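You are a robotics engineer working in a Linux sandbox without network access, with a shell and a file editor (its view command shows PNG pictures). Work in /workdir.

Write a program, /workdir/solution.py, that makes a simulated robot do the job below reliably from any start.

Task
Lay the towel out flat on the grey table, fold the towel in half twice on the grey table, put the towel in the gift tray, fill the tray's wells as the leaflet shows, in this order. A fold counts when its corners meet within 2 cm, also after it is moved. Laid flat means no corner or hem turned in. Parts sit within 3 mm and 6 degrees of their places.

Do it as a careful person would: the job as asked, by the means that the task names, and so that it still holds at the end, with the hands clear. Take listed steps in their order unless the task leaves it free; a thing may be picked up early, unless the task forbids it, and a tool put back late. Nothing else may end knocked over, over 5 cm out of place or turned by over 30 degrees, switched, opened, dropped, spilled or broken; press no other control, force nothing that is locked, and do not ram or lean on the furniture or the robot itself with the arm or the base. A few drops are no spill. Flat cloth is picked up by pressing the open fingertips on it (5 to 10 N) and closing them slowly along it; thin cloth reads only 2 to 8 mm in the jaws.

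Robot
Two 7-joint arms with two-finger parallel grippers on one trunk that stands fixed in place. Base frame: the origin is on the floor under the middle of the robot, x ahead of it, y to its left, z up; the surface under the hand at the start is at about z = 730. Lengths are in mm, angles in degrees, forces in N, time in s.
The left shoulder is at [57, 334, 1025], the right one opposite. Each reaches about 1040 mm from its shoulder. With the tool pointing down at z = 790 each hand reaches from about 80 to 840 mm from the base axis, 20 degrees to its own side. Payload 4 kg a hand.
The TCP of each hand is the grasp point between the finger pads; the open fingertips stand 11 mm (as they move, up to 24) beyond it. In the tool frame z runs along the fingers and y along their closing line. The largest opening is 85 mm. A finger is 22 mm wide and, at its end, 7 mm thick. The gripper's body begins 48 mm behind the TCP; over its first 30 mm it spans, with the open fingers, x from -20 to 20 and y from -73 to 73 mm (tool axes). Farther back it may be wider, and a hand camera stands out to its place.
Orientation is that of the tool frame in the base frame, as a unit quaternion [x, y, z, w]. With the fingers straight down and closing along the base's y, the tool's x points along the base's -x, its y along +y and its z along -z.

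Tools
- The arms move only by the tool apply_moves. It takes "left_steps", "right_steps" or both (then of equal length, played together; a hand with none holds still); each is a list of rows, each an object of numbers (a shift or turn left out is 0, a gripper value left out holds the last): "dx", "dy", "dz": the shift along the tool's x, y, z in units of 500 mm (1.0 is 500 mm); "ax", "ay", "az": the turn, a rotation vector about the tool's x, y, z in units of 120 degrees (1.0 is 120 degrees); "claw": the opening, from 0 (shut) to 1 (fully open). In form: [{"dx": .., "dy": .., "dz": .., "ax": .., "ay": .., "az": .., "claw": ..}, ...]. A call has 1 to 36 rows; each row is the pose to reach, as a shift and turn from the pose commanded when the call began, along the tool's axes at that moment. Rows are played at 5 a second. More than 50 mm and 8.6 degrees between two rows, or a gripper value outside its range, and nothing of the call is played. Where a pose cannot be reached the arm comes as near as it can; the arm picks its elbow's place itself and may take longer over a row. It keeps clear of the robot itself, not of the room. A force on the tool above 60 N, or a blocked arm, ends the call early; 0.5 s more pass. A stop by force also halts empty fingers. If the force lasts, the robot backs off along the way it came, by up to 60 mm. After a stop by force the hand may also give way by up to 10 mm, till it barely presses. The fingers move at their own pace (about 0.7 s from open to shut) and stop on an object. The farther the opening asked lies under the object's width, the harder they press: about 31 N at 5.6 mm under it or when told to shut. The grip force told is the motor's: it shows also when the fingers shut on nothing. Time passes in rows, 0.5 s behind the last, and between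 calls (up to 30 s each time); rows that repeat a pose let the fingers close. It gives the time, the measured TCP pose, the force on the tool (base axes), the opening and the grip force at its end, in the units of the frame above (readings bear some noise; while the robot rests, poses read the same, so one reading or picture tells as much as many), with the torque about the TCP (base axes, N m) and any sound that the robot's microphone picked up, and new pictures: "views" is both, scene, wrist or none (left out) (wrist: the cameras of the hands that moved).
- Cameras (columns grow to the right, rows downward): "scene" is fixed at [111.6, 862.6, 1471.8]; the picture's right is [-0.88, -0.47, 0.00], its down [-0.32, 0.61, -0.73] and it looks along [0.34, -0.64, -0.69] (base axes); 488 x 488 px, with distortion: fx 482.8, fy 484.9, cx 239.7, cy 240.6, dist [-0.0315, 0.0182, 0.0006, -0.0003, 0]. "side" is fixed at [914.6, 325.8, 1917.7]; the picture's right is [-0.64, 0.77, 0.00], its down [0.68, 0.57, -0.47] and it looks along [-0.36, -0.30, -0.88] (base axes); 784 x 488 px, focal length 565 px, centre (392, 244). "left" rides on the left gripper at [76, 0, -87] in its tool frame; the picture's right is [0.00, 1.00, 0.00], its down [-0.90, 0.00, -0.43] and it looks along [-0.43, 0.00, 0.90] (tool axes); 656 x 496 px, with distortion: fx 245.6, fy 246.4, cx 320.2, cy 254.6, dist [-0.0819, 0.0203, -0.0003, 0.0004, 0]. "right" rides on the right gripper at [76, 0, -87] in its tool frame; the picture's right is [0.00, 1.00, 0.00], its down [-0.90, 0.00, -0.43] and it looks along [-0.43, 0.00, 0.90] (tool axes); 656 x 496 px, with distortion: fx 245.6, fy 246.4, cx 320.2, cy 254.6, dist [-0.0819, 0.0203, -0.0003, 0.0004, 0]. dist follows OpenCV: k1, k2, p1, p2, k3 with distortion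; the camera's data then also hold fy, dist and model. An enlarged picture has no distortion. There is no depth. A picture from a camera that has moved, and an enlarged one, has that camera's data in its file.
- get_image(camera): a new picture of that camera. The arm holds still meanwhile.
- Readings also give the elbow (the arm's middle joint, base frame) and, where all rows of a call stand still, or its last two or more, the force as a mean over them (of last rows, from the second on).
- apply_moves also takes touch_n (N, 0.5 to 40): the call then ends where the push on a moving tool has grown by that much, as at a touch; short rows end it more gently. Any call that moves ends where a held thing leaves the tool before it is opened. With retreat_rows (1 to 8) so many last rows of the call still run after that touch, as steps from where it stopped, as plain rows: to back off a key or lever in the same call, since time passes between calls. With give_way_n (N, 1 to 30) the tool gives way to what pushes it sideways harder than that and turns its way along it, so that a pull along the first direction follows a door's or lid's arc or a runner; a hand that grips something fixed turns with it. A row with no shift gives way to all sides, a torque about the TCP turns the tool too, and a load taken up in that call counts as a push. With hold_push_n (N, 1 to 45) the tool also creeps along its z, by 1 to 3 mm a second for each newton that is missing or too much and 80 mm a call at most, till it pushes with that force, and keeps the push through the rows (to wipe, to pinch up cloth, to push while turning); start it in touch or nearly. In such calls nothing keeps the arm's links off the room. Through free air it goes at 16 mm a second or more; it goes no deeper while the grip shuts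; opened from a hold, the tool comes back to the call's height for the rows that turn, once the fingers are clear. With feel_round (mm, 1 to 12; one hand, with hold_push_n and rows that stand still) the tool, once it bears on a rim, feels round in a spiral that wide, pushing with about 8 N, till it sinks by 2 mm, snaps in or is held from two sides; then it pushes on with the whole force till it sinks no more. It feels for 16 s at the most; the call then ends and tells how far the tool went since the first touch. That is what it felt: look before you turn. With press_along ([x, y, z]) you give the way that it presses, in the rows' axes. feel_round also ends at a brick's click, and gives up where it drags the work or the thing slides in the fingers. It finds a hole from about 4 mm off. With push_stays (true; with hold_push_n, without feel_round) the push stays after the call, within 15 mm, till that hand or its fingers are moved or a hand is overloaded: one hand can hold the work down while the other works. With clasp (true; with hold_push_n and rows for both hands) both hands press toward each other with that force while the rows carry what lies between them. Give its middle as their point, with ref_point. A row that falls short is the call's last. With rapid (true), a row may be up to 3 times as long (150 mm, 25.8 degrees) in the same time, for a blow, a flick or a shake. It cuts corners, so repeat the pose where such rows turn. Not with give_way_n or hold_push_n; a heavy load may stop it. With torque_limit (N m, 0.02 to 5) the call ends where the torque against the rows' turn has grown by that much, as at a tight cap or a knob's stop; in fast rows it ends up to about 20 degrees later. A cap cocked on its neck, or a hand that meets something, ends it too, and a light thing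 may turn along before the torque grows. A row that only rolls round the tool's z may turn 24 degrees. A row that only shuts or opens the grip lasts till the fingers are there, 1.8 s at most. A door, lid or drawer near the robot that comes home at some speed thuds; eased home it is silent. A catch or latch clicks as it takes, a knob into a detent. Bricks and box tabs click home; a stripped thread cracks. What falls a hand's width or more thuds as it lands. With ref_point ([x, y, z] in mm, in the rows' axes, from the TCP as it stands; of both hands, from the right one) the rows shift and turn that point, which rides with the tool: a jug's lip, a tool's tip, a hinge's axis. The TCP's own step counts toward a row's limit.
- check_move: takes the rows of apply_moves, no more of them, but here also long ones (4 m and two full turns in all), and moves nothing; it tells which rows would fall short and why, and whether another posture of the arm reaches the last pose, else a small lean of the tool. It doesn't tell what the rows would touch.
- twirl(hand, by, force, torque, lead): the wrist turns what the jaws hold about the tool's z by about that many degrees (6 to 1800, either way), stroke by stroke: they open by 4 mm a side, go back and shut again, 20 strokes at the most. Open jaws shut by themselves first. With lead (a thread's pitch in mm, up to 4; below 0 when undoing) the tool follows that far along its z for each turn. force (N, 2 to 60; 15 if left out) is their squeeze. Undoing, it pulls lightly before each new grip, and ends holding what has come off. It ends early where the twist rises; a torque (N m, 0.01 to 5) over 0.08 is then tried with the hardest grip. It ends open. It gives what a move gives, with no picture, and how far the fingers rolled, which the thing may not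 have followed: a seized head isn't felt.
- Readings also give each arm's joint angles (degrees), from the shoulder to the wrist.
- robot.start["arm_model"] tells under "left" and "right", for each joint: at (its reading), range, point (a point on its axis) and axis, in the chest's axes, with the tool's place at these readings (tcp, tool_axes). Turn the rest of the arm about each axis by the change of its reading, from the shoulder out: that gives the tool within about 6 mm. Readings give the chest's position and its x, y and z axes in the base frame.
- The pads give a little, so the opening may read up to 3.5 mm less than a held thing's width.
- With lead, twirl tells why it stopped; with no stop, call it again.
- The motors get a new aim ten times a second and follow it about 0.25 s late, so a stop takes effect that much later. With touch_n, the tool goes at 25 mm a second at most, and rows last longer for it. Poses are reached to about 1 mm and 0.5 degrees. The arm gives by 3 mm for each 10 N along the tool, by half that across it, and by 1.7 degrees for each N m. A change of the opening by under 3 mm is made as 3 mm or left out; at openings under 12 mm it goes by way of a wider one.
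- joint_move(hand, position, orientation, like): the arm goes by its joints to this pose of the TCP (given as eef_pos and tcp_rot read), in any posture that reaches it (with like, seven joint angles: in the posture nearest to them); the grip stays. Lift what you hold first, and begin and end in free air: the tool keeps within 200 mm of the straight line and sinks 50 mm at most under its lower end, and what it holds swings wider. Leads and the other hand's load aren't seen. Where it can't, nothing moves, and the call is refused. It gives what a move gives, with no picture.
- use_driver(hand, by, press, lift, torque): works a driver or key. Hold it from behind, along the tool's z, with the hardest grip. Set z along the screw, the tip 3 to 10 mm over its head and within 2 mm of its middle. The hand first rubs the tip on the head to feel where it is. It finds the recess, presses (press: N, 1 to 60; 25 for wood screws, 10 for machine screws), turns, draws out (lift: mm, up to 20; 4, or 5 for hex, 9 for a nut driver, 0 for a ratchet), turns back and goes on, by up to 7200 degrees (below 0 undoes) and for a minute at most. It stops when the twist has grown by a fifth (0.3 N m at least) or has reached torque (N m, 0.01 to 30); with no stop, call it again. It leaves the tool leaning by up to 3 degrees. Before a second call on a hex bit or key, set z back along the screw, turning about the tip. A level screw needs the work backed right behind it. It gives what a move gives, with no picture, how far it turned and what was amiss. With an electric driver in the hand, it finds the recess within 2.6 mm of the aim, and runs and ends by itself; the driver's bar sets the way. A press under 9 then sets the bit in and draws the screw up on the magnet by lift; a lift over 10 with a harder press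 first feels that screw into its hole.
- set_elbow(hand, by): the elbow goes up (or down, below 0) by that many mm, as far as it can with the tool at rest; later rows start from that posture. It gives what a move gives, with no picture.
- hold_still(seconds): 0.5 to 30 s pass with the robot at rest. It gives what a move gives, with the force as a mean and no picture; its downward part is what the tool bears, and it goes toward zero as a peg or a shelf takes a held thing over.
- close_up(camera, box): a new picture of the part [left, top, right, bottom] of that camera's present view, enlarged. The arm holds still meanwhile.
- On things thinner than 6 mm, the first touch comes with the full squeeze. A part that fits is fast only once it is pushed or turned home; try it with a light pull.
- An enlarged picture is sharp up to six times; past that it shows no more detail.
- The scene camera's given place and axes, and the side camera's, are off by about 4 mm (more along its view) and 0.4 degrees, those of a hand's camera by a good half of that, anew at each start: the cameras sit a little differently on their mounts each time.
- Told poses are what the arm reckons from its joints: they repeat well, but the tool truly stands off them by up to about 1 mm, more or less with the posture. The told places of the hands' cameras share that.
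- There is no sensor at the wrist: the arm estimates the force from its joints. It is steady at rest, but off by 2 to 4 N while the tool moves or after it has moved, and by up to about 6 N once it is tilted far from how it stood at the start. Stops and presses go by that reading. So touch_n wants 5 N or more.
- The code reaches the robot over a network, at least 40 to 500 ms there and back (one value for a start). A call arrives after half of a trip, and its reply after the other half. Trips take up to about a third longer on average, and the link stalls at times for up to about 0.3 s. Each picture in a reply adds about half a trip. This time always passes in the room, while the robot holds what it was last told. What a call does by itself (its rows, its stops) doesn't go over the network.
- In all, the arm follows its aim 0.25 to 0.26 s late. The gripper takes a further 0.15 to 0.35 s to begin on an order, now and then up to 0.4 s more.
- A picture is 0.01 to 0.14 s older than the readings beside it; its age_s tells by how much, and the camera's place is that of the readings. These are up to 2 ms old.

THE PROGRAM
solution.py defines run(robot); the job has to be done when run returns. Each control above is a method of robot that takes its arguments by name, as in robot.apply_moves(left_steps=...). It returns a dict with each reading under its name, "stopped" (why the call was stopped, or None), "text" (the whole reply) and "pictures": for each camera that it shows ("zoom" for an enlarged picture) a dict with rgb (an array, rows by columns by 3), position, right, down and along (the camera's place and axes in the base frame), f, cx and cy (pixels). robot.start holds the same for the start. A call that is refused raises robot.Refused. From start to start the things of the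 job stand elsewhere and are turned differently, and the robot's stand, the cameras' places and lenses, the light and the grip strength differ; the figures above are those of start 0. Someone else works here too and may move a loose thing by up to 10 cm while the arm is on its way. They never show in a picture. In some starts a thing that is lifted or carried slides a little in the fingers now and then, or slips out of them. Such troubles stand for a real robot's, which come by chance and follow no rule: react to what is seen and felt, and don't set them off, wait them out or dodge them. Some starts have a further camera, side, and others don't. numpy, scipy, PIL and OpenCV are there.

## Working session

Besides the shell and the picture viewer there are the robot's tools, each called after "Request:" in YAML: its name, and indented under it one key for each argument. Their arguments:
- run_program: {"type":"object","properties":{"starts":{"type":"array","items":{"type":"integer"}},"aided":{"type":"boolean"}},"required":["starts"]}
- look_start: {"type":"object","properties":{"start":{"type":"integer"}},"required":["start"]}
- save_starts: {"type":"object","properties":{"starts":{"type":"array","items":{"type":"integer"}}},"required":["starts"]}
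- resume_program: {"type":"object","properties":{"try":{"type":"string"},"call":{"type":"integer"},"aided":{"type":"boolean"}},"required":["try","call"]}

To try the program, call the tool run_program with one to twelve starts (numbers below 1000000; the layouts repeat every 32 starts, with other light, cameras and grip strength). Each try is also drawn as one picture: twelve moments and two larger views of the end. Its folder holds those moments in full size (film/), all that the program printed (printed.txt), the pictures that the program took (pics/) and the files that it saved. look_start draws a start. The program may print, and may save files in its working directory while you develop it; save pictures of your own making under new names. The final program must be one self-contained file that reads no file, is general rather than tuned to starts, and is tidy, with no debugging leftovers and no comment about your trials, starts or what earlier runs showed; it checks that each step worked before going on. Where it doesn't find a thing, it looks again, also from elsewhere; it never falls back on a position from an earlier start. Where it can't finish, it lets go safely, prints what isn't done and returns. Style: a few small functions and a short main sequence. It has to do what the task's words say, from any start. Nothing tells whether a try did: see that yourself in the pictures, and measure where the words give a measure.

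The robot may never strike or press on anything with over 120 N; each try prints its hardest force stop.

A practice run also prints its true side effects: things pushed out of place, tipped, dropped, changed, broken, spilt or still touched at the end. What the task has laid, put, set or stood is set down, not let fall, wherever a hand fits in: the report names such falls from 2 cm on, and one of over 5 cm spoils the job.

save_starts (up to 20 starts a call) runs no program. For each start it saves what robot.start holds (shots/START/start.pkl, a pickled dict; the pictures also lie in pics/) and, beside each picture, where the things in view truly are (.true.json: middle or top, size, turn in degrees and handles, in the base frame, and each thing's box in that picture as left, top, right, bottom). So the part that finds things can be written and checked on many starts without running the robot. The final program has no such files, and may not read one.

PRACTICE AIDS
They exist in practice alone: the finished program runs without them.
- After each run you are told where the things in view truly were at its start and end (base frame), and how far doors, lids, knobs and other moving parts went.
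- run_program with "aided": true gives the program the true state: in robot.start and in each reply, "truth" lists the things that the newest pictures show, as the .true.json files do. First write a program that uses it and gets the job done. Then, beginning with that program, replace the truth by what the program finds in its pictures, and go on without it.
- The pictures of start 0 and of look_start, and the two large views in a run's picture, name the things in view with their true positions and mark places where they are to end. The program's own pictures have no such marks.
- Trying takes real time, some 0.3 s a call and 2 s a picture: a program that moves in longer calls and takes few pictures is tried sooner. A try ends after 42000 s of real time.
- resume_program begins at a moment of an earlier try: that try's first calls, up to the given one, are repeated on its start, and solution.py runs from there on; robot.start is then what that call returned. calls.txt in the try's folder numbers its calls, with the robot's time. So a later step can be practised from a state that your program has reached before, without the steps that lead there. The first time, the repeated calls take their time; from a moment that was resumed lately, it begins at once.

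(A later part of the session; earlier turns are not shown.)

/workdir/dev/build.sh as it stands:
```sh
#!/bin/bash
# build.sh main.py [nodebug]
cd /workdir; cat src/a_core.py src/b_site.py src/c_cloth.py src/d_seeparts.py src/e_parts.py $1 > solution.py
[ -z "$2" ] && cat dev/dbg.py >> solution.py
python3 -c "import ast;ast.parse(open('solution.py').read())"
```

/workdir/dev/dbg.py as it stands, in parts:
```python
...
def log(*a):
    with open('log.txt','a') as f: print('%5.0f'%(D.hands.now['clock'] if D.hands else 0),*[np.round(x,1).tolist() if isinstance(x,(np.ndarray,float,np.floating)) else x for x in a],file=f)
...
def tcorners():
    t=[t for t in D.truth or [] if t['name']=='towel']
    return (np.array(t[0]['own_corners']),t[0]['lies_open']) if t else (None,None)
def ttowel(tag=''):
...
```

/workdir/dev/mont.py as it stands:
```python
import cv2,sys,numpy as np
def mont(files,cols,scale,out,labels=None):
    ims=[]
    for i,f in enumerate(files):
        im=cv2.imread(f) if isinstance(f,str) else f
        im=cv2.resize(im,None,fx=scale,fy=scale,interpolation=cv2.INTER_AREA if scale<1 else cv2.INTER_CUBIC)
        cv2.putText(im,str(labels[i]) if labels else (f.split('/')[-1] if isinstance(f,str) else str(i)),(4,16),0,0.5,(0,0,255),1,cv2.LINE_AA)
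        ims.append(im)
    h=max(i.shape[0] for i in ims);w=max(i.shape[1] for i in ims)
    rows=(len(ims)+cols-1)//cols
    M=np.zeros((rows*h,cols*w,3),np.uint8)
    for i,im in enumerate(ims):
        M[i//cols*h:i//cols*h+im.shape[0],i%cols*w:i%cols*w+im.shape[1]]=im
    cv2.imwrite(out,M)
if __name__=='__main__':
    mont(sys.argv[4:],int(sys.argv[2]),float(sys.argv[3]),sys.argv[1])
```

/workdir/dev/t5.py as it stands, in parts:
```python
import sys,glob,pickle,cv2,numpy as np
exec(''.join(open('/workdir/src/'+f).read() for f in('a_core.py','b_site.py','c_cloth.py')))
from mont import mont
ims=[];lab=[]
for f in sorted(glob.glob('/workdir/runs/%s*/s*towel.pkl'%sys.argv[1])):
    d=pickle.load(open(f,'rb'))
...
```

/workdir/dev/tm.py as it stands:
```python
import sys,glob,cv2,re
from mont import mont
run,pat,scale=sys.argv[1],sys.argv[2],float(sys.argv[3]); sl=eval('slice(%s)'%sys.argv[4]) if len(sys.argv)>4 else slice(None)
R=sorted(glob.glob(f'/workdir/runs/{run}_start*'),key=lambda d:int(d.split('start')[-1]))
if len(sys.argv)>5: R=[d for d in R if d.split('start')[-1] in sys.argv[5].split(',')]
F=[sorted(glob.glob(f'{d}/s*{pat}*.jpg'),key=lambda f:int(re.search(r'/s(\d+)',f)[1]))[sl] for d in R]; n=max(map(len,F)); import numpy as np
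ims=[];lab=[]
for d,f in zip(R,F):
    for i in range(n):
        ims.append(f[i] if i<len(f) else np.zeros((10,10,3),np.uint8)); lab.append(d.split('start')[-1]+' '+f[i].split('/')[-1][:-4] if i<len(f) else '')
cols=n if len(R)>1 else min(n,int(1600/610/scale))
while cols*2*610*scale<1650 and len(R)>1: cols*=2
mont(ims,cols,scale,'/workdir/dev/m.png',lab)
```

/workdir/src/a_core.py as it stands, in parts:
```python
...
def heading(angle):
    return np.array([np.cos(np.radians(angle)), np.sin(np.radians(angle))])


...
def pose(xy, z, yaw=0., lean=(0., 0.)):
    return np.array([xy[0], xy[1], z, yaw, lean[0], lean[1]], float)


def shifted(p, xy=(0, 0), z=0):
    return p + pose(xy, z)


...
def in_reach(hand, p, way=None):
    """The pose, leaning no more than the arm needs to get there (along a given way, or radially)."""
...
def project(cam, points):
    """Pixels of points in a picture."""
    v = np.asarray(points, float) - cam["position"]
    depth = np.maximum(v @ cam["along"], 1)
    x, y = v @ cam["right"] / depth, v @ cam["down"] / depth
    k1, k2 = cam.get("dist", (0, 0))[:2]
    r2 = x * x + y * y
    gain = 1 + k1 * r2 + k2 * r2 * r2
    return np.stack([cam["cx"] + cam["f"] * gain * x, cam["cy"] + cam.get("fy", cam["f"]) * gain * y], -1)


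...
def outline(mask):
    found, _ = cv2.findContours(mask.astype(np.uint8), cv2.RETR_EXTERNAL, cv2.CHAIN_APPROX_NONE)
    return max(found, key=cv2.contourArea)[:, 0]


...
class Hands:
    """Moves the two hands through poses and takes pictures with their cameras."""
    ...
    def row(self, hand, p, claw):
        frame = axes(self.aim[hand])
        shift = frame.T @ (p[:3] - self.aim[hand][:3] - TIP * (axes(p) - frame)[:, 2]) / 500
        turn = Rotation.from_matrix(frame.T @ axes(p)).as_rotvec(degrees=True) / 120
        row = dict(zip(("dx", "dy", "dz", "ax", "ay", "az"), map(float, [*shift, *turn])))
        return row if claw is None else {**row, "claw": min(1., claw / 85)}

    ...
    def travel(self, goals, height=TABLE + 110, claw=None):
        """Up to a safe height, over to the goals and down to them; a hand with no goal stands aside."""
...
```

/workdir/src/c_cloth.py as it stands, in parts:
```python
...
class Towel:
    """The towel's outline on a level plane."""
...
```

Request:
run_program:
  starts: [1,2,11,12,17,19]
  aided: true

```text
start 1: the program ran to its end; ended at 304 s after 134 calls; force stops 0; side effects: none; picture: runs/026_start1/film.png
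truly, at the start (base frame, mm): towel middle [557.0, -58.0, 751.0], its own corners [[573.0, 53.0, 731.0], [525.0, -92.0, 731.0], [456.0, -161.0, 741.0], [654.0, -21.0, 731.0]], 20% lying open; grey table top [615.0, -45.0, 730.0], turned -90.0 degrees; gift tray top [475.0, -349.0, 735.0], turned -90.0 degrees; cedar block middle [347.0, 434.0, 752.0], turned 171.0 degrees; cedar block middle [622.0, 221.0, 752.0], turned 43.0 degrees; soap bar middle [709.0, 178.0, 752.0], turned -76.0 degrees; teal mending spool middle [532.0, 305.0, 753.0], turned -134.0 degrees; yellow mending spool middle [347.0, 288.0, 753.0], turned -57.0 degrees; cream mending spool middle [633.0, 308.0, 753.0], turned 132.0 degrees; gift tray middle [475.0, -375.0, 745.0], turned -90.0 degrees; gift tray leaflet middle [774.0, -142.0, 863.0], turned -79.0 degrees
truly, at the end (base frame, mm): towel middle [458.0, -16.0, 738.0], its own corners [[552.0, 81.0, 731.0], [525.0, 63.0, 731.0], [456.0, 95.0, 731.0], [473.0, 111.0, 731.0]], 31% lying open; grey table top [615.0, -45.0, 730.0], turned -90.0 degrees; gift tray top [475.0, -349.0, 735.0], turned -90.0 degrees; cedar block middle [347.0, 434.0, 752.0], turned 171.0 degrees; cedar block middle [737.0, 265.0, 752.0], turned 48.0 degrees; soap bar middle [709.0, 178.0, 752.0], turned -76.0 degrees; teal mending spool middle [527.0, 355.0, 753.0], turned -128.0 degrees; yellow mending spool middle [348.0, 355.0, 753.0], turned -44.0 degrees; cream mending spool middle [632.0, 355.0, 753.0], turned 137.0 degrees; gift tray leaflet middle [774.0, -142.0, 863.0], turned -79.0 degrees; gift tray middle [475.0, -375.0, 745.0], turned -90.0 degrees

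start 2: the program ran to its end; ended at 294 s after 137 calls; force stops 0; side effects: none; picture: runs/026_start2/film.png
truly, at the start (base frame, mm): towel middle [548.0, 311.0, 758.0], its own corners [[507.0, 412.0, 740.0], [512.0, 295.0, 731.0], [506.0, 214.0, 732.0], [636.0, 366.0, 735.0]], 18% lying open; grey table top [665.0, 205.0, 730.0], turned -90.0 degrees; gift tray top [525.0, -99.0, 735.0], turned -90.0 degrees; cedar block middle [736.0, 401.0, 752.0], turned -174.0 degrees; cedar block middle [609.0, 543.0, 752.0], turned 125.0 degrees; soap bar middle [431.0, 669.0, 752.0], turned -126.0 degrees; teal mending spool middle [667.0, 510.0, 753.0], turned 28.0 degrees; yellow mending spool middle [651.0, 598.0, 753.0], turned 160.0 degrees; cream mending spool middle [449.0, 567.0, 753.0], turned 78.0 degrees; gift tray middle [525.0, -125.0, 745.0], turned -90.0 degrees
truly, at the end (base frame, mm): towel middle [547.0, 486.0, 744.0], its own corners [[635.0, 526.0, 762.0], [561.0, 491.0, 731.0], [561.0, 387.0, 743.0], [408.0, 527.0, 731.0]], 27% lying open; grey table top [665.0, 205.0, 730.0], turned -90.0 degrees; gift tray top [525.0, -99.0, 735.0], turned -90.0 degrees; cedar block middle [387.0, 608.0, 752.0], turned -141.0 degrees; cedar block middle [559.0, 607.0, 752.0], turned 119.0 degrees; soap bar middle [431.0, 669.0, 752.0], turned -126.0 degrees; teal mending spool middle [612.0, 667.0, 753.0], turned 43.0 degrees; yellow mending spool middle [651.0, 598.0, 753.0], turned 160.0 degrees; cream mending spool middle [491.0, 607.0, 753.0], turned 80.0 degrees; gift tray leaflet middle [852.0, 65.0, 863.0], turned -91.0 degrees

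start 11: the program ran to its end; ended at 334 s after 144 calls; force stops 0; side effects: none; picture: runs/026_start11/film.png
truly, at the start (base frame, mm): towel middle [471.0, 316.0, 756.0], its own corners [[419.0, 425.0, 735.0], [435.0, 302.0, 731.0], [428.0, 191.0, 733.0], [506.0, 394.0, 736.0]], 20% lying open; grey table top [565.0, 305.0, 730.0], turned -90.0 degrees; gift tray top [425.0, 1.0, 735.0], turned -90.0 degrees; cedar block middle [458.0, 727.0, 752.0], turned -41.0 degrees; cedar block middle [310.0, 525.0, 752.0], turned -30.0 degrees; soap bar middle [491.0, 544.0, 752.0], turned -54.0 degrees; teal mending spool middle [300.0, 594.0, 753.0], turned 26.0 degrees; yellow mending spool middle [681.0, 698.0, 753.0], turned -70.0 degrees; cream mending spool middle [394.0, 652.0, 753.0], turned 168.0 degrees; gift tray middle [425.0, -25.0, 745.0], turned -90.0 degrees; gift tray leaflet middle [707.0, 217.0, 863.0], turned -86.0 degrees
truly, at the end (base frame, mm): towel middle [332.0, 372.0, 732.0], its own corners [[453.0, 467.0, 740.0], [458.0, 173.0, 741.0], [289.0, 185.0, 731.0], [216.0, 515.0, 698.0]], 74% lying open; grey table top [565.0, 305.0, 730.0], turned -90.0 degrees; gift tray top [425.0, 1.0, 735.0], turned -90.0 degrees; cedar block middle [458.0, 727.0, 752.0], turned -41.0 degrees; cedar block middle [358.0, 767.0, 752.0], turned -13.0 degrees; soap bar middle [539.0, 705.0, 752.0], turned -43.0 degrees; teal mending spool middle [299.0, 707.0, 753.0], turned 35.0 degrees; yellow mending spool middle [681.0, 698.0, 753.0], turned -70.0 degrees; cream mending spool middle [429.0, 690.0, 753.0], turned 178.0 degrees; gift tray middle [425.0, -25.0, 745.0], turned -90.0 degrees

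start 12: the program ran to its end; ended at 301 s after 160 calls; force stops 0; side effects: none; picture: runs/026_start12/film.png
truly, at the start (base frame, mm): towel middle [399.0, -152.0, 751.0], its own corners [[354.0, -34.0, 731.0], [392.0, -148.0, 733.0], [337.0, -254.0, 736.0], [493.0, -93.0, 731.0]], 23% lying open; grey table top [515.0, -145.0, 730.0], turned -90.0 degrees; gift tray top [375.0, -449.0, 735.0], turned -90.0 degrees; cedar block middle [535.0, 218.0, 752.0], turned -171.0 degrees; cedar block middle [334.0, 240.0, 752.0], turned 19.0 degrees; soap bar middle [699.0, 83.0, 752.0], turned 82.0 degrees; teal mending spool middle [238.0, 108.0, 753.0], turned 129.0 degrees; yellow mending spool middle [597.0, 104.0, 753.0], turned 122.0 degrees; cream mending spool middle [407.0, 266.0, 753.0], turned -132.0 degrees; gift tray middle [375.0, -475.0, 745.0], turned -90.0 degrees; gift tray leaflet middle [684.0, -277.0, 863.0], turned -99.0 degrees
truly, at the end (base frame, mm): towel middle [411.0, -119.0, 733.0], its own corners [[550.0, 52.0, 733.0], [187.0, -118.0, 731.0], [376.0, -321.0, 731.0], [387.0, -97.0, 732.0]], 69% lying open; grey table top [515.0, -145.0, 730.0], turned -90.0 degrees; gift tray top [375.0, -449.0, 735.0], turned -90.0 degrees; cedar block middle [561.0, 259.0, 752.0], turned -169.0 degrees; cedar block middle [334.0, 240.0, 752.0], turned 19.0 degrees; soap bar middle [699.0, 83.0, 752.0], turned 82.0 degrees; teal mending spool middle [488.0, 289.0, 753.0], turned 175.0 degrees; yellow mending spool middle [639.0, 139.0, 753.0], turned 126.0 degrees; cream mending spool middle [407.0, 266.0, 753.0], turned -132.0 degrees; gift tray leaflet middle [684.0, -277.0, 863.0], turned -99.0 degrees; gift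 tray middle [375.0, -475.0, 745.0], turned -90.0 degrees

start 17: the program ran to its end; ended at 330 s after 143 calls; force stops 0; side effects: none; picture: runs/026_start17/film.png
truly, at the start (base frame, mm): towel middle [421.0, -228.0, 754.0], its own corners [[349.0, -118.0, 741.0], [432.0, -259.0, 731.0], [356.0, -314.0, 736.0], [504.0, -179.0, 731.0]], 22% lying open; grey table top [565.0, -295.0, 730.0], turned -90.0 degrees; gift tray top [425.0, -599.0, 735.0], turned -90.0 degrees; cedar block middle [419.0, 82.0, 752.0], turned -85.0 degrees; cedar block middle [448.0, -58.0, 752.0], turned -79.0 degrees; soap bar middle [592.0, 45.0, 752.0], turned 70.0 degrees; teal mending spool middle [289.0, 107.0, 753.0], turned -164.0 degrees; yellow mending spool middle [480.0, 19.0, 753.0], turned 154.0 degrees; cream mending spool middle [301.0, -147.0, 753.0], turned -139.0 degrees; gift tray leaflet middle [733.0, -495.0, 863.0], turned -91.0 degrees; gift tray middle [425.0, -625.0, 745.0], turned -90.0 degrees
truly, at the end (base frame, mm): towel middle [447.0, -240.0, 736.0], its own corners [[318.0, -408.0, 738.0], [354.0, -65.0, 731.0], [556.0, -146.0, 747.0], [517.0, -365.0, 739.0]], 65% lying open; grey table top [565.0, -295.0, 730.0], turned -90.0 degrees; gift tray top [425.0, -599.0, 735.0], turned -90.0 degrees; cedar block middle [439.0, 160.0, 752.0], turned -74.0 degrees; cedar block middle [590.0, 132.0, 752.0], turned -55.0 degrees; soap bar middle [678.0, 41.0, 752.0], turned 74.0 degrees; teal mending spool middle [289.0, 107.0, 753.0], turned -164.0 degrees; yellow mending spool middle [499.0, 116.0, 753.0], turned 165.0 degrees; cream mending spool middle [364.0, 146.0, 753.0], turned -107.0 degrees; gift tray leaflet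 middle [733.0, -495.0, 863.0], turned -91.0 degrees; gift tray middle [425.0, -625.0, 745.0], turned -90.0 degrees

start 19: the program ran to its end; ended at 323 s after 137 calls; force stops 0; side effects: none; picture: runs/026_start19/film.png
truly, at the start (base frame, mm): towel middle [655.0, 48.0, 754.0], its own corners [[632.0, 175.0, 731.0], [611.0, 33.0, 731.0], [566.0, -81.0, 736.0], [753.0, 91.0, 749.0]], 21% lying open; grey table top [715.0, 55.0, 730.0], turned -90.0 degrees; gift tray top [575.0, -249.0, 735.0], turned -90.0 degrees; cedar block middle [525.0, 372.0, 752.0], turned -154.0 degrees; cedar block middle [676.0, 504.0, 752.0], turned -70.0 degrees; soap bar middle [816.0, 382.0, 752.0], turned -81.0 degrees; teal mending spool middle [703.0, 414.0, 753.0], turned 175.0 degrees; yellow mending spool middle [493.0, 306.0, 753.0], turned -145.0 degrees; cream mending spool middle [536.0, 515.0, 753.0], turned -84.0 degrees; gift tray middle [575.0, -275.0, 745.0], turned -90.0 degrees; gift tray leaflet middle [883.0, -95.0, 863.0], turned -77.0 degrees
truly, at the end (base frame, mm): towel middle [485.0, 109.0, 733.0], its own corners [[397.0, 331.0, 731.0], [458.0, -70.0, 731.0], [594.0, -114.0, 733.0], [630.0, 294.0, 739.0]], 79% lying open; grey table top [715.0, 55.0, 730.0], turned -90.0 degrees; gift tray top [575.0, -249.0, 735.0], turned -90.0 degrees; cedar block middle [599.0, 455.0, 752.0], turned -146.0 degrees; cedar block middle [676.0, 504.0, 752.0], turned -70.0 degrees; soap bar middle [816.0, 382.0, 752.0], turned -81.0 degrees; teal mending spool middle [734.0, 456.0, 753.0], turned 178.0 degrees; yellow mending spool middle [464.0, 456.0, 753.0], turned -125.0 degrees; cream mending spool middle [536.0, 515.0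, 753.0], turned -84.0 degrees; gift tray middle [575.0, -275.0, 745.0], turned -90.0 degrees
```

```bash
cd /workdir/dev && rm -f m.png; for s in 1 2 11 12 17 19; do echo == $s; grep -v "parts\|pick\|site" ../runs/026_start$s/log.txt | cut -c1-190; done; python3 tm.py 026 towel 0.36
```

```text
== 1
   78 s08_towel #48 share 0.18 sides [73, 179, 163, 138] blunt 44 open 0.2 12:98
   88   pinch l(549,37) lean 0 w 2.9 F 8 r(487,-168) lean 0 w 3.6 F 9
   98   stretch 377.2 2.9 2.9
   98   hang z [350, 177, 348, 202]
  112 s10_towel #61 share 0.42 sides [228, 458, 239, 0] blunt 65 open 0.4 
  126   pinch l(591,220) lean 0 w 2.1 F 3 r(456,-36) lean 0 w 2.9 F 9
  133   stretch 373.0 2.1 2.9
  133   hang z [336, 337, 127, 183]
  145 s12_towel #73 share 0.75 sides [244, 441, 217, 420] blunt 41 open 0.7 
  158   pinch l(460,201) lean 0 w 2.9 F 6 r(407,-176) lean 0 w 3.6 F 9
  164   stretch 392.1 2.3 3.1
  164   hang z [101, 112, 338, 340]
  176 s14_towel #85 share 0.92 sides [256, 416, 276, 413] blunt 10 open 0.9 
  187 s15_towel #89 share 0.99 sides [267, 414, 296, 409] blunt 4 open 1.0 
  200   pinch l(335,200) lean 0 w 2.9 F 6 r(349,-181) lean 0 w 2.9 F 10
  206   stretch 386.1 2.9 2.9
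  206   hang z [103, 130, 361, 338]
  218 s17_towel #101 share 0.88 sides [226, 417, 259, 400] blunt 4 open 0.9 
  229 s18_towel #105 share 1.03 sides [293, 416, 298, 418] blunt 4 open 1.0 
  240 fold 1 off [1.3, 0.0]
  252   pinch l(455,195) lean 0 w 2.3 F 7 r(426,-187) lean 0 w 2.9 F 7
  255   hang z [39, 40, 48, 40]
  266 s22_towel #119 share 0.52 sides [149, 420, 147, 420] blunt 3 open 0.5 03:3 12:6
  276 fold 2 off [0.2, 0.2]
  289   pinch l(532,10) lean 0 w 10.9 F 8 r(415,10) lean 0 w 3.6 F 6
  293   hang z [50, 38, 22, 12]
  304   SHORT left [452.5, 10.0, 1048.5, 180.0, 0.0, 0.0] [542.1, -100.0, 797.8, 180.5, 5.8, 20.2] right [380.0, -410.0, 1020.0, -180.0, 0.0, 0.0] [420.5, -109.1, 839.6, -0.5, -0.1, 24.2]
  304 s26_towel #134 share 0.28 sides [157, 170, 30, 157] blunt 6 open 0.3 01:32 02:97 03:84 12:76 13:70 23:23
  304 END real 670
== 2
   77 s09_towel #48 share 0.18 sides [93, 243, 204, 204] blunt 44 open 0.2 12:81
   88   pinch l(492,375) lean 0 w 8.5 F 10 r(561,221) lean 13 w 4.1 F 4
   99   stretch 452.6 2.0 3.7
   99   hang z [333, 182, 327, 187]
  112 s11_towel #62 share 0.42 sides [230, 487, 280, 159] blunt 53 open 0.4 
  122   pinch l(655,458) lean 0 w 2.0 F 3 r(519,130) lean 0 w 9.2 F 5
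  129   stretch 387.6 2.0 8.8
  129   hang z [350, 333, 111, 126]
  142 s13_towel #75 share 0.83 sides [241, 403, 233, 412] blunt 3 open 0.8 
  154   pinch l(461,451) lean 0 w 2.7 F 6 r(448,67) lean 0 w 3.1 F 4
  158   STOP stopped in row 4 (right hand): the held thing left the tool; the commanded pose is now the measured one at [512.0, 488.1, 1105.0] [514.6, 34.8, 1103.4]
  160   stretch 439.1 2.7 0.0
  160   hang z [132, 1, 7, 338]
  173 s15_towel #87 share 0.24 sides [296, 200, 255, 37] blunt 50 open 0.3 01:82
  186 s16_towel #91 share 0.23 sides [252, 183, 272, 87] blunt 33 open 0.3 01:87
  193   SHORT left [408.0, 516.0, 768.5, 334.4, 0.0, 0.0] [407.3, 515.9, 816.0, 334.3, -0.0, -0.1] right [621.0, 414.0, 768.5, -205.6, 0.0, 0.0] [620.3, 413.4, 830.6, -205.4, 22.0, 29.3]
  194   SHORT left [408.0, 516.0, 728.5, 334.4, 0.0, 0.0] [408.0, 516.1, 803.2, 334.3, -0.0, -0.1] right [621.0, 414.0, 728.5, -205.6, 0.0, 0.0] [620.1, 412.7, 830.0, -205.4, 22.0, 29.3]
  197   pinch l(408,516) lean 0 w 0.0 F 1 r(621,414) lean 0 w 0.0 F 0
  202   SHORT left [418.0, 512.0, 768.5, 334.2, 0.0, 0.0] [417.9, 512.2, 815.5, 334.3, 0.0, 0.0] right [617.0, 416.0, 768.5, -205.8, 0.0, 0.0] [615.9, 414.7, 829.7, -205.9, 22.0, 28.9]
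  204   SHORT left [418.0, 512.0, 728.5, 334.2, 0.0, 0.0] [418.1, 511.9, 802.4, 334.3, -0.0, -0.1] right [617.0, 416.0, 728.5, -205.8, 0.0, 0.0] [615.5, 414.1, 828.6, -205.9, 21.8, 28.9]
  206   pinch l(418,512) lean 0 w 0.0 F 1 r(617,416) lean 0 w 0.0 F 0
  214 s17_towel #103 share 0.23 sides [251, 183, 271, 86] blunt 33 open 0.3 01:87
  222   SHORT left [411.0, 520.0, 768.5, 332.7, 0.0, 0.0] [410.8, 519.9, 816.2, 332.3, 0.1, 0.1] right [618.0, 413.0, 768.5, -207.3, 0.0, 0.0] [617.3, 411.7, 829.9, -207.3, 21.6, 28.9]
  223   SHORT left [411.0, 520.0, 728.5, 332.7, 0.0, 0.0] [411.2, 519.6, 802.2, 332.3, 0.0, 0.0] right [618.0, 413.0, 728.5, -207.3, 0.0, 0.0] [616.5, 410.5, 828.8, -207.2, 21.5, 28.5]
  225   pinch l(411,520) lean 0 w 0.0 F 1 r(618,413) lean 0 w 0.0 F 0
  231   SHORT left [423.0, 508.0, 768.5, 335.0, 0.0, 0.0] [422.2, 508.4, 816.5, 335.0, 0.0, 0.0] right [618.0, 417.0, 768.5, -205.0, 0.0, 0.0] [617.1, 416.0, 829.9, -205.3, 21.9, 29.5]
  232   SHORT left [423.0, 508.0, 728.5, 335.0, 0.0, 0.0] [423.1, 508.5, 803.1, 335.0, 0.0, 0.0] right [618.0, 417.0, 728.5, -205.0, 0.0, 0.0] [616.3, 415.7, 829.3, -205.3, 21.7, 29.3]
  234   pinch l(423,508) lean 0 w 0.0 F 0 r(618,417) lean 0 w 0.0 F 0
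  243 s18_towel #115 share 0.23 sides [251, 185, 274, 88] blunt 34 open 0.3 01:87
  250   SHORT left [408.0, 514.0, 768.5, 334.1, 0.0, 0.0] [407.7, 514.0, 826.0, 334.5, -0.1, 0.1] right [618.0, 412.0, 768.5, -205.9, 0.0, 0.0] [617.7, 410.9, 832.5, -205.9, 21.6, 28.9]
  251   SHORT left [408.0, 514.0, 728.5, 334.1, 0.0, 0.0] [408.0, 513.7, 809.4, 334.5, -0.1, 0.1] right [618.0, 412.0, 728.5, -205.9, 0.0, 0.0] [617.3, 410.3, 831.7, -205.9, 21.5, 28.8]
  253   pinch l(408,514) lean 0 w 0.0 F 2 r(618,412) lean 0 w 0.0 F 0
  259   SHORT left [422.0, 508.0, 768.5, 334.9, 0.0, 0.0] [421.9, 508.3, 816.6, 334.9, 0.2, -0.0] right [618.0, 416.0, 768.5, -205.1, 0.0, 0.0] [616.8, 415.0, 830.7, -204.9, 21.9, 29.3]
  260   SHORT left [422.0, 508.0, 728.5, 334.9, 0.0, 0.0] [422.4, 508.2, 803.2, 334.8, 0.2, -0.0] right [618.0, 416.0, 728.5, -205.1, 0.0, 0.0] [616.2, 414.5, 829.8, -204.9, 21.8, 29.0]
  262   pinch l(422,508) lean 0 w 0.0 F 1 r(618,416) lean 0 w 0.0 F 0
  272 s19_towel #127 share 0.23 sides [255, 183, 274, 86] blunt 33 open 0.3 01:87
  279   SHORT left [411.0, 520.0, 768.5, 332.3, 0.0, 0.0] [410.5, 520.0, 825.7, 332.1, -0.1, -0.1] right [617.0, 412.0, 768.5, -207.7, 0.0, 0.0] [616.0, 410.2, 830.8, -207.7, 21.2, 28.7]
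  280   SHORT left [411.0, 520.0, 728.5, 332.3, 0.0, 0.0] [410.7, 520.1, 810.5, 332.1, -0.1, -0.1] right [617.0, 412.0, 728.5, -207.7, 0.0, 0.0] [615.1, 409.8, 829.2, -207.7, 21.1, 28.4]
  282   pinch l(411,520) lean 0 w 0.0 F 2 r(617,412) lean 0 w 0.0 F -1
  288   SHORT left [415.0, 512.0, 768.5, 334.6, 0.0, 0.0] [415.0, 512.2, 815.8, 334.6, -0.1, 0.2] right [617.0, 416.0, 768.5, -205.4, 0.0, 0.0] [616.5, 415.2, 829.7, -205.8, 21.8, 29.2]
  289   SHORT left [415.0, 512.0, 728.5, 334.6, 0.0, 0.0] [415.1, 511.8, 802.5, 334.7, -0.1, 0.2] right [617.0, 416.0, 728.5, -205.4, 0.0, 0.0] [615.4, 414.4, 828.9, -205.9, 21.6, 29.0]
  291   pinch l(415,512) lean 0 w 0.0 F 0 r(617,416) lean 0 w 0.0 F 0
  294 CRASH Failed('the towel does not lie flat') [('run', 905), ('run', 809), ('lay_flat', 572)]
  294 END real 454
== 11
   90 s11_towel #52 share 0.18 sides [234, 94, 167, 361] blunt 109 open 0.2 03:92
  104   pinch l(422,391) lean 0 w 4.4 F 10 r(463,203) lean 0 w 2.3 F 6
  115   stretch 419.7 4.0 2.3
  115   hang z [379, 170, 345, 223]
  129 s13_towel #66 share 0.45 sides [526, 429, 224, 408] blunt 307 open 0.5 
  143   pinch l(544,592) lean 0 w 4.4 F 7 r(393,286) lean 0 w 2.7 F 5
  149   stretch 368.0 4.0 2.7
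  149   hang z [343, 335, 100, 202]
  163 s15_towel #79 share 0.73 sides [251, 396, 198, 351] blunt 3 open 0.7 
  177   pinch l(558,525) lean 0 w 5.7 F 5 r(518,183) lean 0 w 3.1 F 5
  184   stretch 350.9 4.8 3.1
  184   hang z [373, 363, 143, 212]
  196 s17_towel #92 share 0.65 sides [202, 416, 239, 344] blunt 17 open 0.7 
  210   pinch l(394,505) lean 0 w 2.7 F 6 r(364,187) lean 0 w 2.3 F 3
  216   stretch 339.6 2.3 2.3
  216   hang z [109, 104, 338, 379]
  228 s19_towel #104 share 0.77 sides [260, 362, 289, 355] blunt 17 open 0.8 
  243   pinch l(309,506) lean 0 w 4.0 F 10 r(321,200) lean 0 w 2.3 F 4
  248   stretch 297.3 4.0 2.3
  248   hang z [358, 337, 99, 99]
  261 s21_towel #117 share 0.79 sides [257, 360, 259, 367] blunt 1 open 0.8 
  275   pinch l(342,535) lean 0 w 3.1 F 7 r(323,197) lean 0 w 2.3 F 5
  281   stretch 350.7 3.1 2.3
  281   hang z [120, 104, 337, 349]
  293 s23_towel #129 share 0.82 sides [275, 353, 273, 363] blunt 11 open 0.8 
  305 s24_towel #133 share 0.82 sides [275, 351, 267, 369] blunt 5 open 0.8 
  319   pinch l(299,523) lean 0 w 4.0 F 8 r(302,187) lean 0 w 2.3 F 6
  325   stretch 343.2 4.0 2.3
  325   hang z [133, 130, 307, 342]
  334 CRASH Failed('the towel does not lie flat') [('run', 905), ('run', 809), ('lay_flat', 572)]
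  334 END real 904
== 12
  103 s23_towel #71 share 0.21 sides [147, 170, 183, 117] blunt 8 open 0.2 
  112   pinch l(349,-49) lean 0 w 6.8 F 10 r(436,-248) lean 0 w 10.4 F 9
  120   stretch 325.1 3.6 9.6
  120   hang z [355, 43, 151, 242]
  133 s25_towel #85 share 0.66 sides [170, 238, 369, 264] blunt 118 open 0.7 
  138   SHORT left [496.0, 50.0, 728.5, 215.8, 0.0, 0.0] [495.4, 51.6, 733.7, 215.6, -0.2, 0.4] right [224.0, -146.0, 729.2, -144.2, -3.2, -2.3] [226.8, -146.1, 742.0, -144.5, -3.1, -1.8]
  141   pinch l(496,50) lean 0 w 2.8 F 4 r(224,-146) lean 4 w 0.0 F -1
  150   pinch l(486,20) lean 0 w 11.2 F 6 r(224,-146) lean 4 w 0.0 F -2
  156 s26_towel #98 share 0.65 sides [170, 229, 370, 270] blunt 119 open 0.7 
  166 s27_towel #102 share 0.67 sides [179, 239, 382, 270] blunt 119 open 0.7 
  175   SHORT left [514.0, 33.0, 728.5, 209.8, 0.0, 0.0] [514.2, 33.3, 749.8, 209.5, 0.0, 0.0] right [221.0, -135.0, 728.8, 29.8, -1.7, -1.0] [224.4, -136.6, 770.9, 29.4, -1.7, -0.7]
  177   pinch l(514,33) lean 0 w 0.0 F 2 r(221,-135) lean 2 w 0.0 F -1
  184   SHORT left [508.0, 21.0, 728.5, 208.5, 0.0, 0.0] [508.1, 20.8, 748.3, 208.8, 0.0, -0.1] right [221.0, -135.0, 728.8, 28.5, -1.8, -1.0] [222.8, -135.7, 770.1, 28.4, -2.2, -0.6]
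  186   pinch l(508,21) lean 0 w 0.0 F 1 r(221,-135) lean 2 w 0.0 F -1
  195 s28_towel #114 share 0.67 sides [177, 239, 382, 270] blunt 119 open 0.7 
  204   SHORT left [514.0, 33.0, 768.5, 209.8, 0.0, 0.0] [514.0, 33.3, 768.3, 209.8, 0.4, 0.1] right [221.0, -135.0, 768.8, 29.8, -1.7, -1.0] [222.2, -135.1, 781.4, 29.8, -1.5, -1.0]
  204   SHORT left [514.0, 33.0, 728.5, 209.8, 0.0, 0.0] [514.0, 33.7, 759.1, 209.8, -0.2, -0.2] right [221.0, -135.0, 728.8, 29.8, -1.7, -1.0] [222.1, -134.9, 777.7, 29.4, -1.7, -0.7]
  207   pinch l(514,33) lean 0 w 0.0 F 0 r(221,-135) lean 2 w 0.0 F 0
  213   SHORT left [508.0, 21.0, 728.5, 208.5, 0.0, 0.0] [508.4, 20.8, 747.6, 208.7, 0.1, 0.0] right [221.0, -135.0, 728.8, 28.5, -1.8, -1.0] [223.3, -135.6, 770.2, 28.4, -1.8, -0.7]
  215   pinch l(508,21) lean 0 w 0.0 F 3 r(221,-135) lean 2 w 0.0 F -2
  224 s29_towel #126 share 0.67 sides [177, 239, 382, 271] blunt 119 open 0.7 
  233   SHORT left [514.0, 33.0, 728.5, 209.8, 0.0, 0.0] [513.8, 32.2, 748.8, 209.5, 0.2, 0.1] right [221.0, -135.0, 728.8, 29.8, -1.7, -1.0] [223.2, -134.7, 773.0, 29.5, -1.7, -0.4]
  236   pinch l(514,33) lean 0 w 0.0 F 1 r(221,-135) lean 2 w 0.0 F -1
  241   SHORT left [508.0, 21.0, 728.5, 208.5, 0.0, 0.0] [507.8, 20.9, 748.6, 208.7, -0.1, 0.1] right [221.0, -135.0, 728.8, 28.5, -1.8, -1.0] [221.9, -135.0, 776.2, 28.6, -1.8, -0.7]
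  243   pinch l(508,21) lean 0 w 0.0 F 2 r(221,-135) lean 2 w 0.0 F -1
  252 s30_towel #138 share 0.67 sides [178, 239, 382, 270] blunt 119 open 0.7 
  261   SHORT left [514.0, 33.0, 728.5, 210.0, 0.0, 0.0] [513.8, 33.3, 748.0, 209.7, -0.1, 0.1] right [221.0, -136.0, 728.8, 30.0, -1.7, -1.0] [222.9, -137.2, 769.7, 29.9, -2.0, -0.4]
  263   pinch l(514,33) lean 0 w 0.0 F 2 r(221,-136) lean 1 w 0.0 F 0
  267   SHORT left [508.0, 21.0, 768.5, 208.7, 0.0, 0.0] [508.0, 21.2, 769.4, 209.1, 0.0, 0.0] right [221.0, -136.0, 768.8, 28.7, -1.8, -1.0] [221.9, -135.8, 780.8, 28.5, -1.9, -1.1]
  268   SHORT left [508.0, 21.0, 728.5, 208.7, 0.0, 0.0] [508.4, 21.3, 758.1, 209.1, 0.0, 0.0] right [221.0, -136.0, 728.8, 28.7, -1.8, -1.0] [222.6, -135.2, 778.0, 28.5, -1.8, -0.8]
  270   pinch l(508,21) lean 0 w 0.0 F 2 r(221,-136) lean 2 w 0.0 F -1
  279 s31_towel #150 share 0.67 sides [179, 243, 387, 271] blunt 119 open 0.7 
  288   SHORT left [514.0, 31.0, 728.5, 209.8, 0.0, 0.0] [513.6, 30.7, 748.8, 209.4, 0.1, -0.2] right [222.0, -136.0, 728.8, 29.8, -1.7, -1.0] [223.2, -137.5, 769.7, 29.7, -1.9, -0.6]
  290   pinch l(514,31) lean 0 w 0.0 F 2 r(222,-136) lean 2 w 0.0 F -2
  296   SHORT left [506.0, 21.0, 728.5, 208.9, 0.0, 0.0] [506.0, 20.9, 749.1, 209.0, -0.1, -0.0] right [222.0, -136.0, 728.8, 28.9, -1.8, -1.0] [223.3, -137.4, 769.5, 28.7, -2.0, -0.6]
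  298   pinch l(506,21) lean 0 w 0.0 F 1 r(222,-136) lean 2 w 0.0 F -2
  301 CRASH Failed('the towel does not lie flat') [('run', 905), ('run', 809), ('lay_flat', 572)]
  301 END real 358
== 17
   95 s09_towel #57 share 0.22 sides [336, 175, 220, 168] blunt 139 open 0.2 12:93
  108   pinch l(357,-151) lean 0 w 4.5 F 2 r(458,-317) lean 0 w 3.5 F 4
  116   stretch 293.1 4.5 3.2
  116   hang z [361, 118, 280, 259]
  131 s11_towel #71 share 0.47 sides [167, 223, 306, 241] blunt 90 open 0.5 
  145   pinch l(555,-125) lean 0 w 3.5 F 9 r(346,-270) lean 0 w 2.9 F 10
  151   stretch 269.7 3.5 2.9
  151   hang z [322, 336, 100, 224]
  165 s13_towel #83 share 0.54 sides [261, 304, 183, 240] blunt 9 open 0.5 03:59
  178   pinch l(458,-70) lean 0 w 3.2 F 5 r(330,-342) lean 0 w 3.2 F 5
  182   STOP stopped in row 8 (right hand): the held thing left the tool; the commanded pose is now the measured one at [412.6, -7.6, 1105.0] [412.0, -452.3, 1104.8]
  185   stretch 430.7 3.2 0.0
  185   hang z [126, 23, 5, 340]
  199 s15_towel #95 share 0.19 sides [140, 106, 306, 149] blunt 31 open 0.2 13:89
  211   pinch l(521,-1) lean 0 w 3.2 F 9 r(320,7) lean 0 w 1.6 F 4
  216   SHORT left [412.0, -129.4, 1080.0, 90.0, 0.0, 0.0] [414.7, -137.2, 1079.8, 92.5, -1.4, -1.1] right [412.0, -330.6, 1080.0, -90.0, 0.0, 0.0] [405.8, -316.4, 1080.7, -86.8, 1.2, 0.8]
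  218   stretch 157.9 2.9 1.3
  218   hang z [298, 49, 24, 381]
  223   SHORT left [544.0, -151.0, 733.0, 90.0, 0.0, 0.0] [552.4, -143.0, 736.7, 92.5, -1.1, -0.2] right [544.0, -309.0, 733.0, -90.0, 0.0, 0.0] [539.6, -314.6, 734.8, -88.4, 1.3, 1.2]
  230   SHORT right [405.5, -230.0, 1048.5, -180.0, 0.0, 0.0] [421.7, -218.7, 1045.8, -182.3, -1.4, -1.5] left [380.0, 190.0, 1020.0, 180.0, 0.0, 0.0] [381.8, 193.7, 1014.7, 177.5, 1.5, 0.5]
  230 s17_towel #107 share 0.62 sides [326, 218, 329, 240] blunt 10 open 0.6 
  237   SHORT left [289.0, -322.0, 768.5, 5.9, 0.0, 0.0] [294.2, -291.5, 850.8, 16.4, 0.0, 0.0] right [577.0, -292.0, 768.5, -174.1, 0.0, 0.0] [569.8, -289.4, 849.5, -174.3, -0.0, 0.1]
  246   pinch l(289,-322) lean 0 w 2.9 F 3 r(577,-292) lean 0 w 3.5 F 5
  248   SHORT left [289.0, -322.0, 828.5, 5.9, 0.0, 0.0] [289.4, -322.3, 805.6, 6.1, 0.0, -0.3] right [577.0, -292.0, 828.5, -174.1, 0.0, 0.0] [576.5, -291.4, 828.7, -174.3, -0.2, -0.0]
  248   STOP stopped in row 11 (right hand): the arm was blocked; the commanded pose is now the measured one at [404.8, -104.5, 1109.9] [411.2, -334.1, 1109.5]
  252   stretch 209.7 2.9 3.5
  252   hang z [361, 331, 123, 129]
  266 s19_towel #119 share 0.56 sides [268, 296, 253, 267] blunt 21 open 0.6 
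  280   pinch l(581,-96) lean 0 w 4.8 F 3 r(548,-329) lean 0 w 6.4 F 11
  286   stretch 261.7 4.8 3.2
  286   hang z [374, 369, 155, 108]
  300 s21_towel #132 share 0.57 sides [275, 287, 236, 276] blunt 5 open 0.6 
  314   pinch l(365,-93) lean 0 w 4.5 F 5 r(339,-339) lean 0 w 9.0 F 8
  320   stretch 251.4 3.8 8.3
  320   hang z [99, 113, 361, 325]
  330 CRASH Failed('the towel does not lie flat') [('run', 905), ('run', 809), ('lay_flat', 572)]
  330 END real 941
== 19
   64 s07_towel #39 share 0.20 sides [55, 247, 98, 257] blunt 46 open 0.2 
   78   pinch l(645,127) lean 0 w 3.2 F 4 r(600,-62) lean 0 w 4.4 F 5
   88   stretch 465.4 2.7 1.2
   88   hang z [282, 2, 1, 183]
  102 s09_towel #53 share 0.21 sides [202, 61, 205, 122] blunt 17 open 0.3 03:43
  111   SHORT left [674.0, 352.0, 768.5, 180.0, 0.0, 0.0] [675.0, 353.4, 768.4, 180.2, 0.1, 0.5] right [428.0, 352.0, 772.9, 0.0, 26.0, 0.0] [431.4, 351.9, 798.1, 0.1, 26.3, 0.4]
  112   SHORT left [674.0, 352.0, 728.5, 180.0, 0.0, 0.0] [674.6, 352.9, 759.2, 179.7, -0.1, 0.0] right [428.0, 352.0, 732.9, 0.0, 26.0, 0.0] [430.6, 352.4, 793.6, 0.0, 26.3, 0.5]
  115   pinch l(674,352) lean 0 w 0.9 F 0 r(428,352) lean 26 w 0.0 F 0
  126   pinch l(658,358) lean 0 w 8.3 F 8 r(430,352) lean 26 w 5.6 F 7
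  131   SHORT left [560.0, 224.0, 1080.0, 270.0, 0.0, 0.0] [582.2, 253.8, 1021.7, 250.0, 0.2, 0.1] right [560.0, -4.0, 1080.0, 90.0, 0.0, 0.0] [525.3, 83.7, 1017.0, 67.4, 6.9, 0.6]
  134   stretch 217.0 4.1 4.8
  134   hang z [261, 171, 156, 212]
  138   SHORT left [694.0, 218.5, 733.0, 270.0, 0.0, 0.0] [455.8, 219.2, 943.9, 270.4, -0.0, 0.3] right [694.0, 1.5, 733.0, 90.0, 0.0, 0.0] [444.0, 0.7, 948.2, 89.1, 0.2, 0.2]
  140   SHORT left [455.8, 219.2, 1013.9, 270.4, -0.0, 0.3] [454.9, 219.4, 968.0, 270.4, 0.1, 0.2] right [444.0, 0.7, 1018.2, 89.1, 0.2, 0.2] [442.5, 0.2, 959.6, 89.1, 0.1, 0.2]
  149 s11_towel #71 share 0.31 sides [96, 340, 28, 356] blunt 13 open 0.3 03:87 12:59
  162 s12_towel #75 share 0.35 sides [139, 374, 305, 636] blunt 304 open 0.4 03:90 12:35
  174   pinch l(580,309) lean 0 w 8.8 F 3 r(620,23) lean 0 w 4.1 F 4
  180   stretch 328.2 5.6 3.2
  180   hang z [342, 237, 283, 246]
  193 s14_towel #88 share 0.38 sides [62, 447, 86, 410] blunt 65 open 0.4 03:85 12:54
  208   pinch l(700,265) lean 0 w 8.3 F 7 r(592,-5) lean 0 w 2.4 F 6
  214   stretch 313.9 6.5 2.4
  214   hang z [353, 339, 102, 261]
  228 s16_towel #101 share 0.58 sides [253, 348, 74, 396] blunt 23 open 0.6 03:58
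  240   pinch l(701,246) lean 0 w 7.1 F 5 r(665,-82) lean 0 w 3.2 F 5
  246   stretch 336.2 6.8 3.2
  246   hang z [368, 368, 136, 279]
  258 s18_towel #114 share 0.56 sides [247, 280, 120, 348] blunt 3 open 0.6 03:61
  272   pinch l(646,260) lean 0 w 3.6 F 7 r(509,-23) lean 0 w 3.2 F 4
  279   stretch 385.8 2.7 3.2
  279   hang z [132, 114, 343, 305]
  293 s20_towel #126 share 0.76 sides [199, 412, 217, 411] blunt 5 open 0.8 
  307   pinch l(503,303) lean 0 w 2.7 F 2 r(526,-75) lean 0 w 8.3 F 8
  314   stretch 399.4 2.7 2.7
  314   hang z [348, 292, 149, 113]
  323 CRASH Failed('the towel does not lie flat') [('run', 905), ('run', 809), ('lay_flat', 572)]
  323 END real 926
```

View /workdir/dev/m.png

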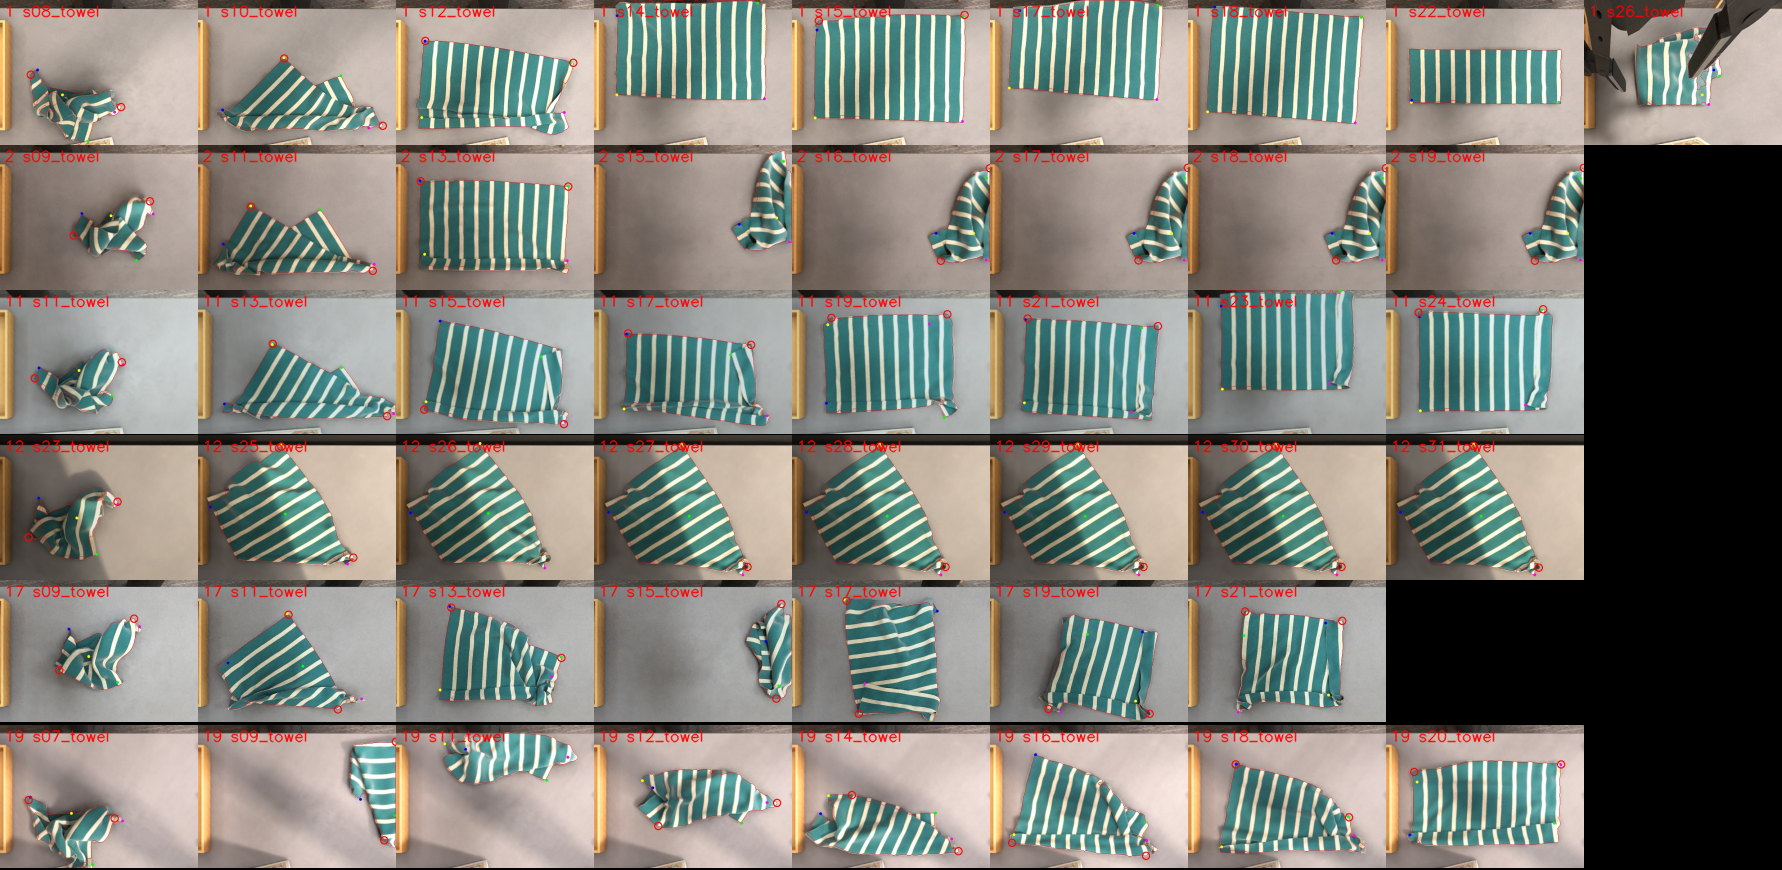

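```bash
cd /workdir && cat > dev/x5.py <<'EOF'
def ask(hands,poses,via=None):
    st={}
    for h,p in poses.items():
        a=hands.aim[h]; up=shifted(p,z=120); mid=(a+up)/2
        st[h+'_steps']=[hands.row(h,q,48) for q in((a+mid)/2,mid,(mid+up)/2,up,shifted(p,z=40),p)]
    try: return hands.robot.check_move(**st)
    except hands.robot.Refused as e: return {'text':'REF '+str(e)}
def run(robot):
    hands=Hands(robot)
    hands.travel({'left':pose((400,450),1000,180),'right':pose((400,-250),1000,-180)})
    r=ask(hands,{'right':pose((400,-146),728.5,-144)}); log(list(r.keys())[:30],r['text'][:300])
    for p in (pose((224,-146),729.2,-144,(-3.2,-2.3)),pose((221,-135),728.8,30,(-1.7,-1))):
        log(ask(hands,{'right':p})['text'][:600])
    import pickle; R={}
    for yaw in (-270,-225,-180,-135):
        for lean in (0,12):
            for x in (190,215,240,265):
                for y in range(-500,151,50):
                    R[yaw,lean,x,y]=ask(hands,{'right':in_reach('right',pose((x,y),728.5,yaw),heading(yaw)) if lean==0 else in_reach('right',pose((x,y),728.5,yaw,-12*X))})['text']
    pickle.dump(R,open('R.pkl','wb'))
EOF
dev/build.sh dev/x5.py; cat > dev/t6.py <<'EOF'
import sys,glob,pickle,cv2,numpy as np
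exec(''.join(open('/workdir/src/'+f).read() for f in('a_core.py','b_site.py','c_cloth.py')))
from mont import mont
ims=[];lab=[]
for f in sorted(glob.glob('/workdir/runs/%s*/s*towel.pkl'%sys.argv[1])):
    d=pickle.load(open(f,'rb'))
    try: t=Towel(d['cam'],*d['args'])
    except Failed: continue
    c=[x for x in d['truth'] or [] if x['name']=='towel']
    if not c: continue
    for q in np.array(c[0]['own_corners']):
        a=q[:2]+(q[:2]-d['cam']['position'][:2])*(q[2]-t.plan.z)/(d['cam']['position'][2]-q[2]); px=(a-t.plan.low).astype(int)
        out=-cv2.pointPolygonTest(t.ring.astype(np.float32),tuple(map(float,a)),True)
        if out>9 and q[2]>728 and (px>0).all() and (px<t.mask.shape[::-1]).all():
            im=t.plan.rgb[...,::-1].copy(); cv2.polylines(im,[outline(t.mask)],True,(0,0,255)); cv2.circle(im,tuple(map(int,px)),1,(255,0,255),-1)
            ims.append(cv2.getRectSubPix(im,(130,130),tuple(map(float,px)))); lab.append(f.split('/')[-2].replace('_start','.')[1:]+f.split('/')[-1][:3]+' %d'%out)
print(len(ims)); mont(ims[:24],8,1.6,'/workdir/dev/m.png',lab)
EOF
cd dev; python3 t6.py '0[12][678]'
```

```text
24
```

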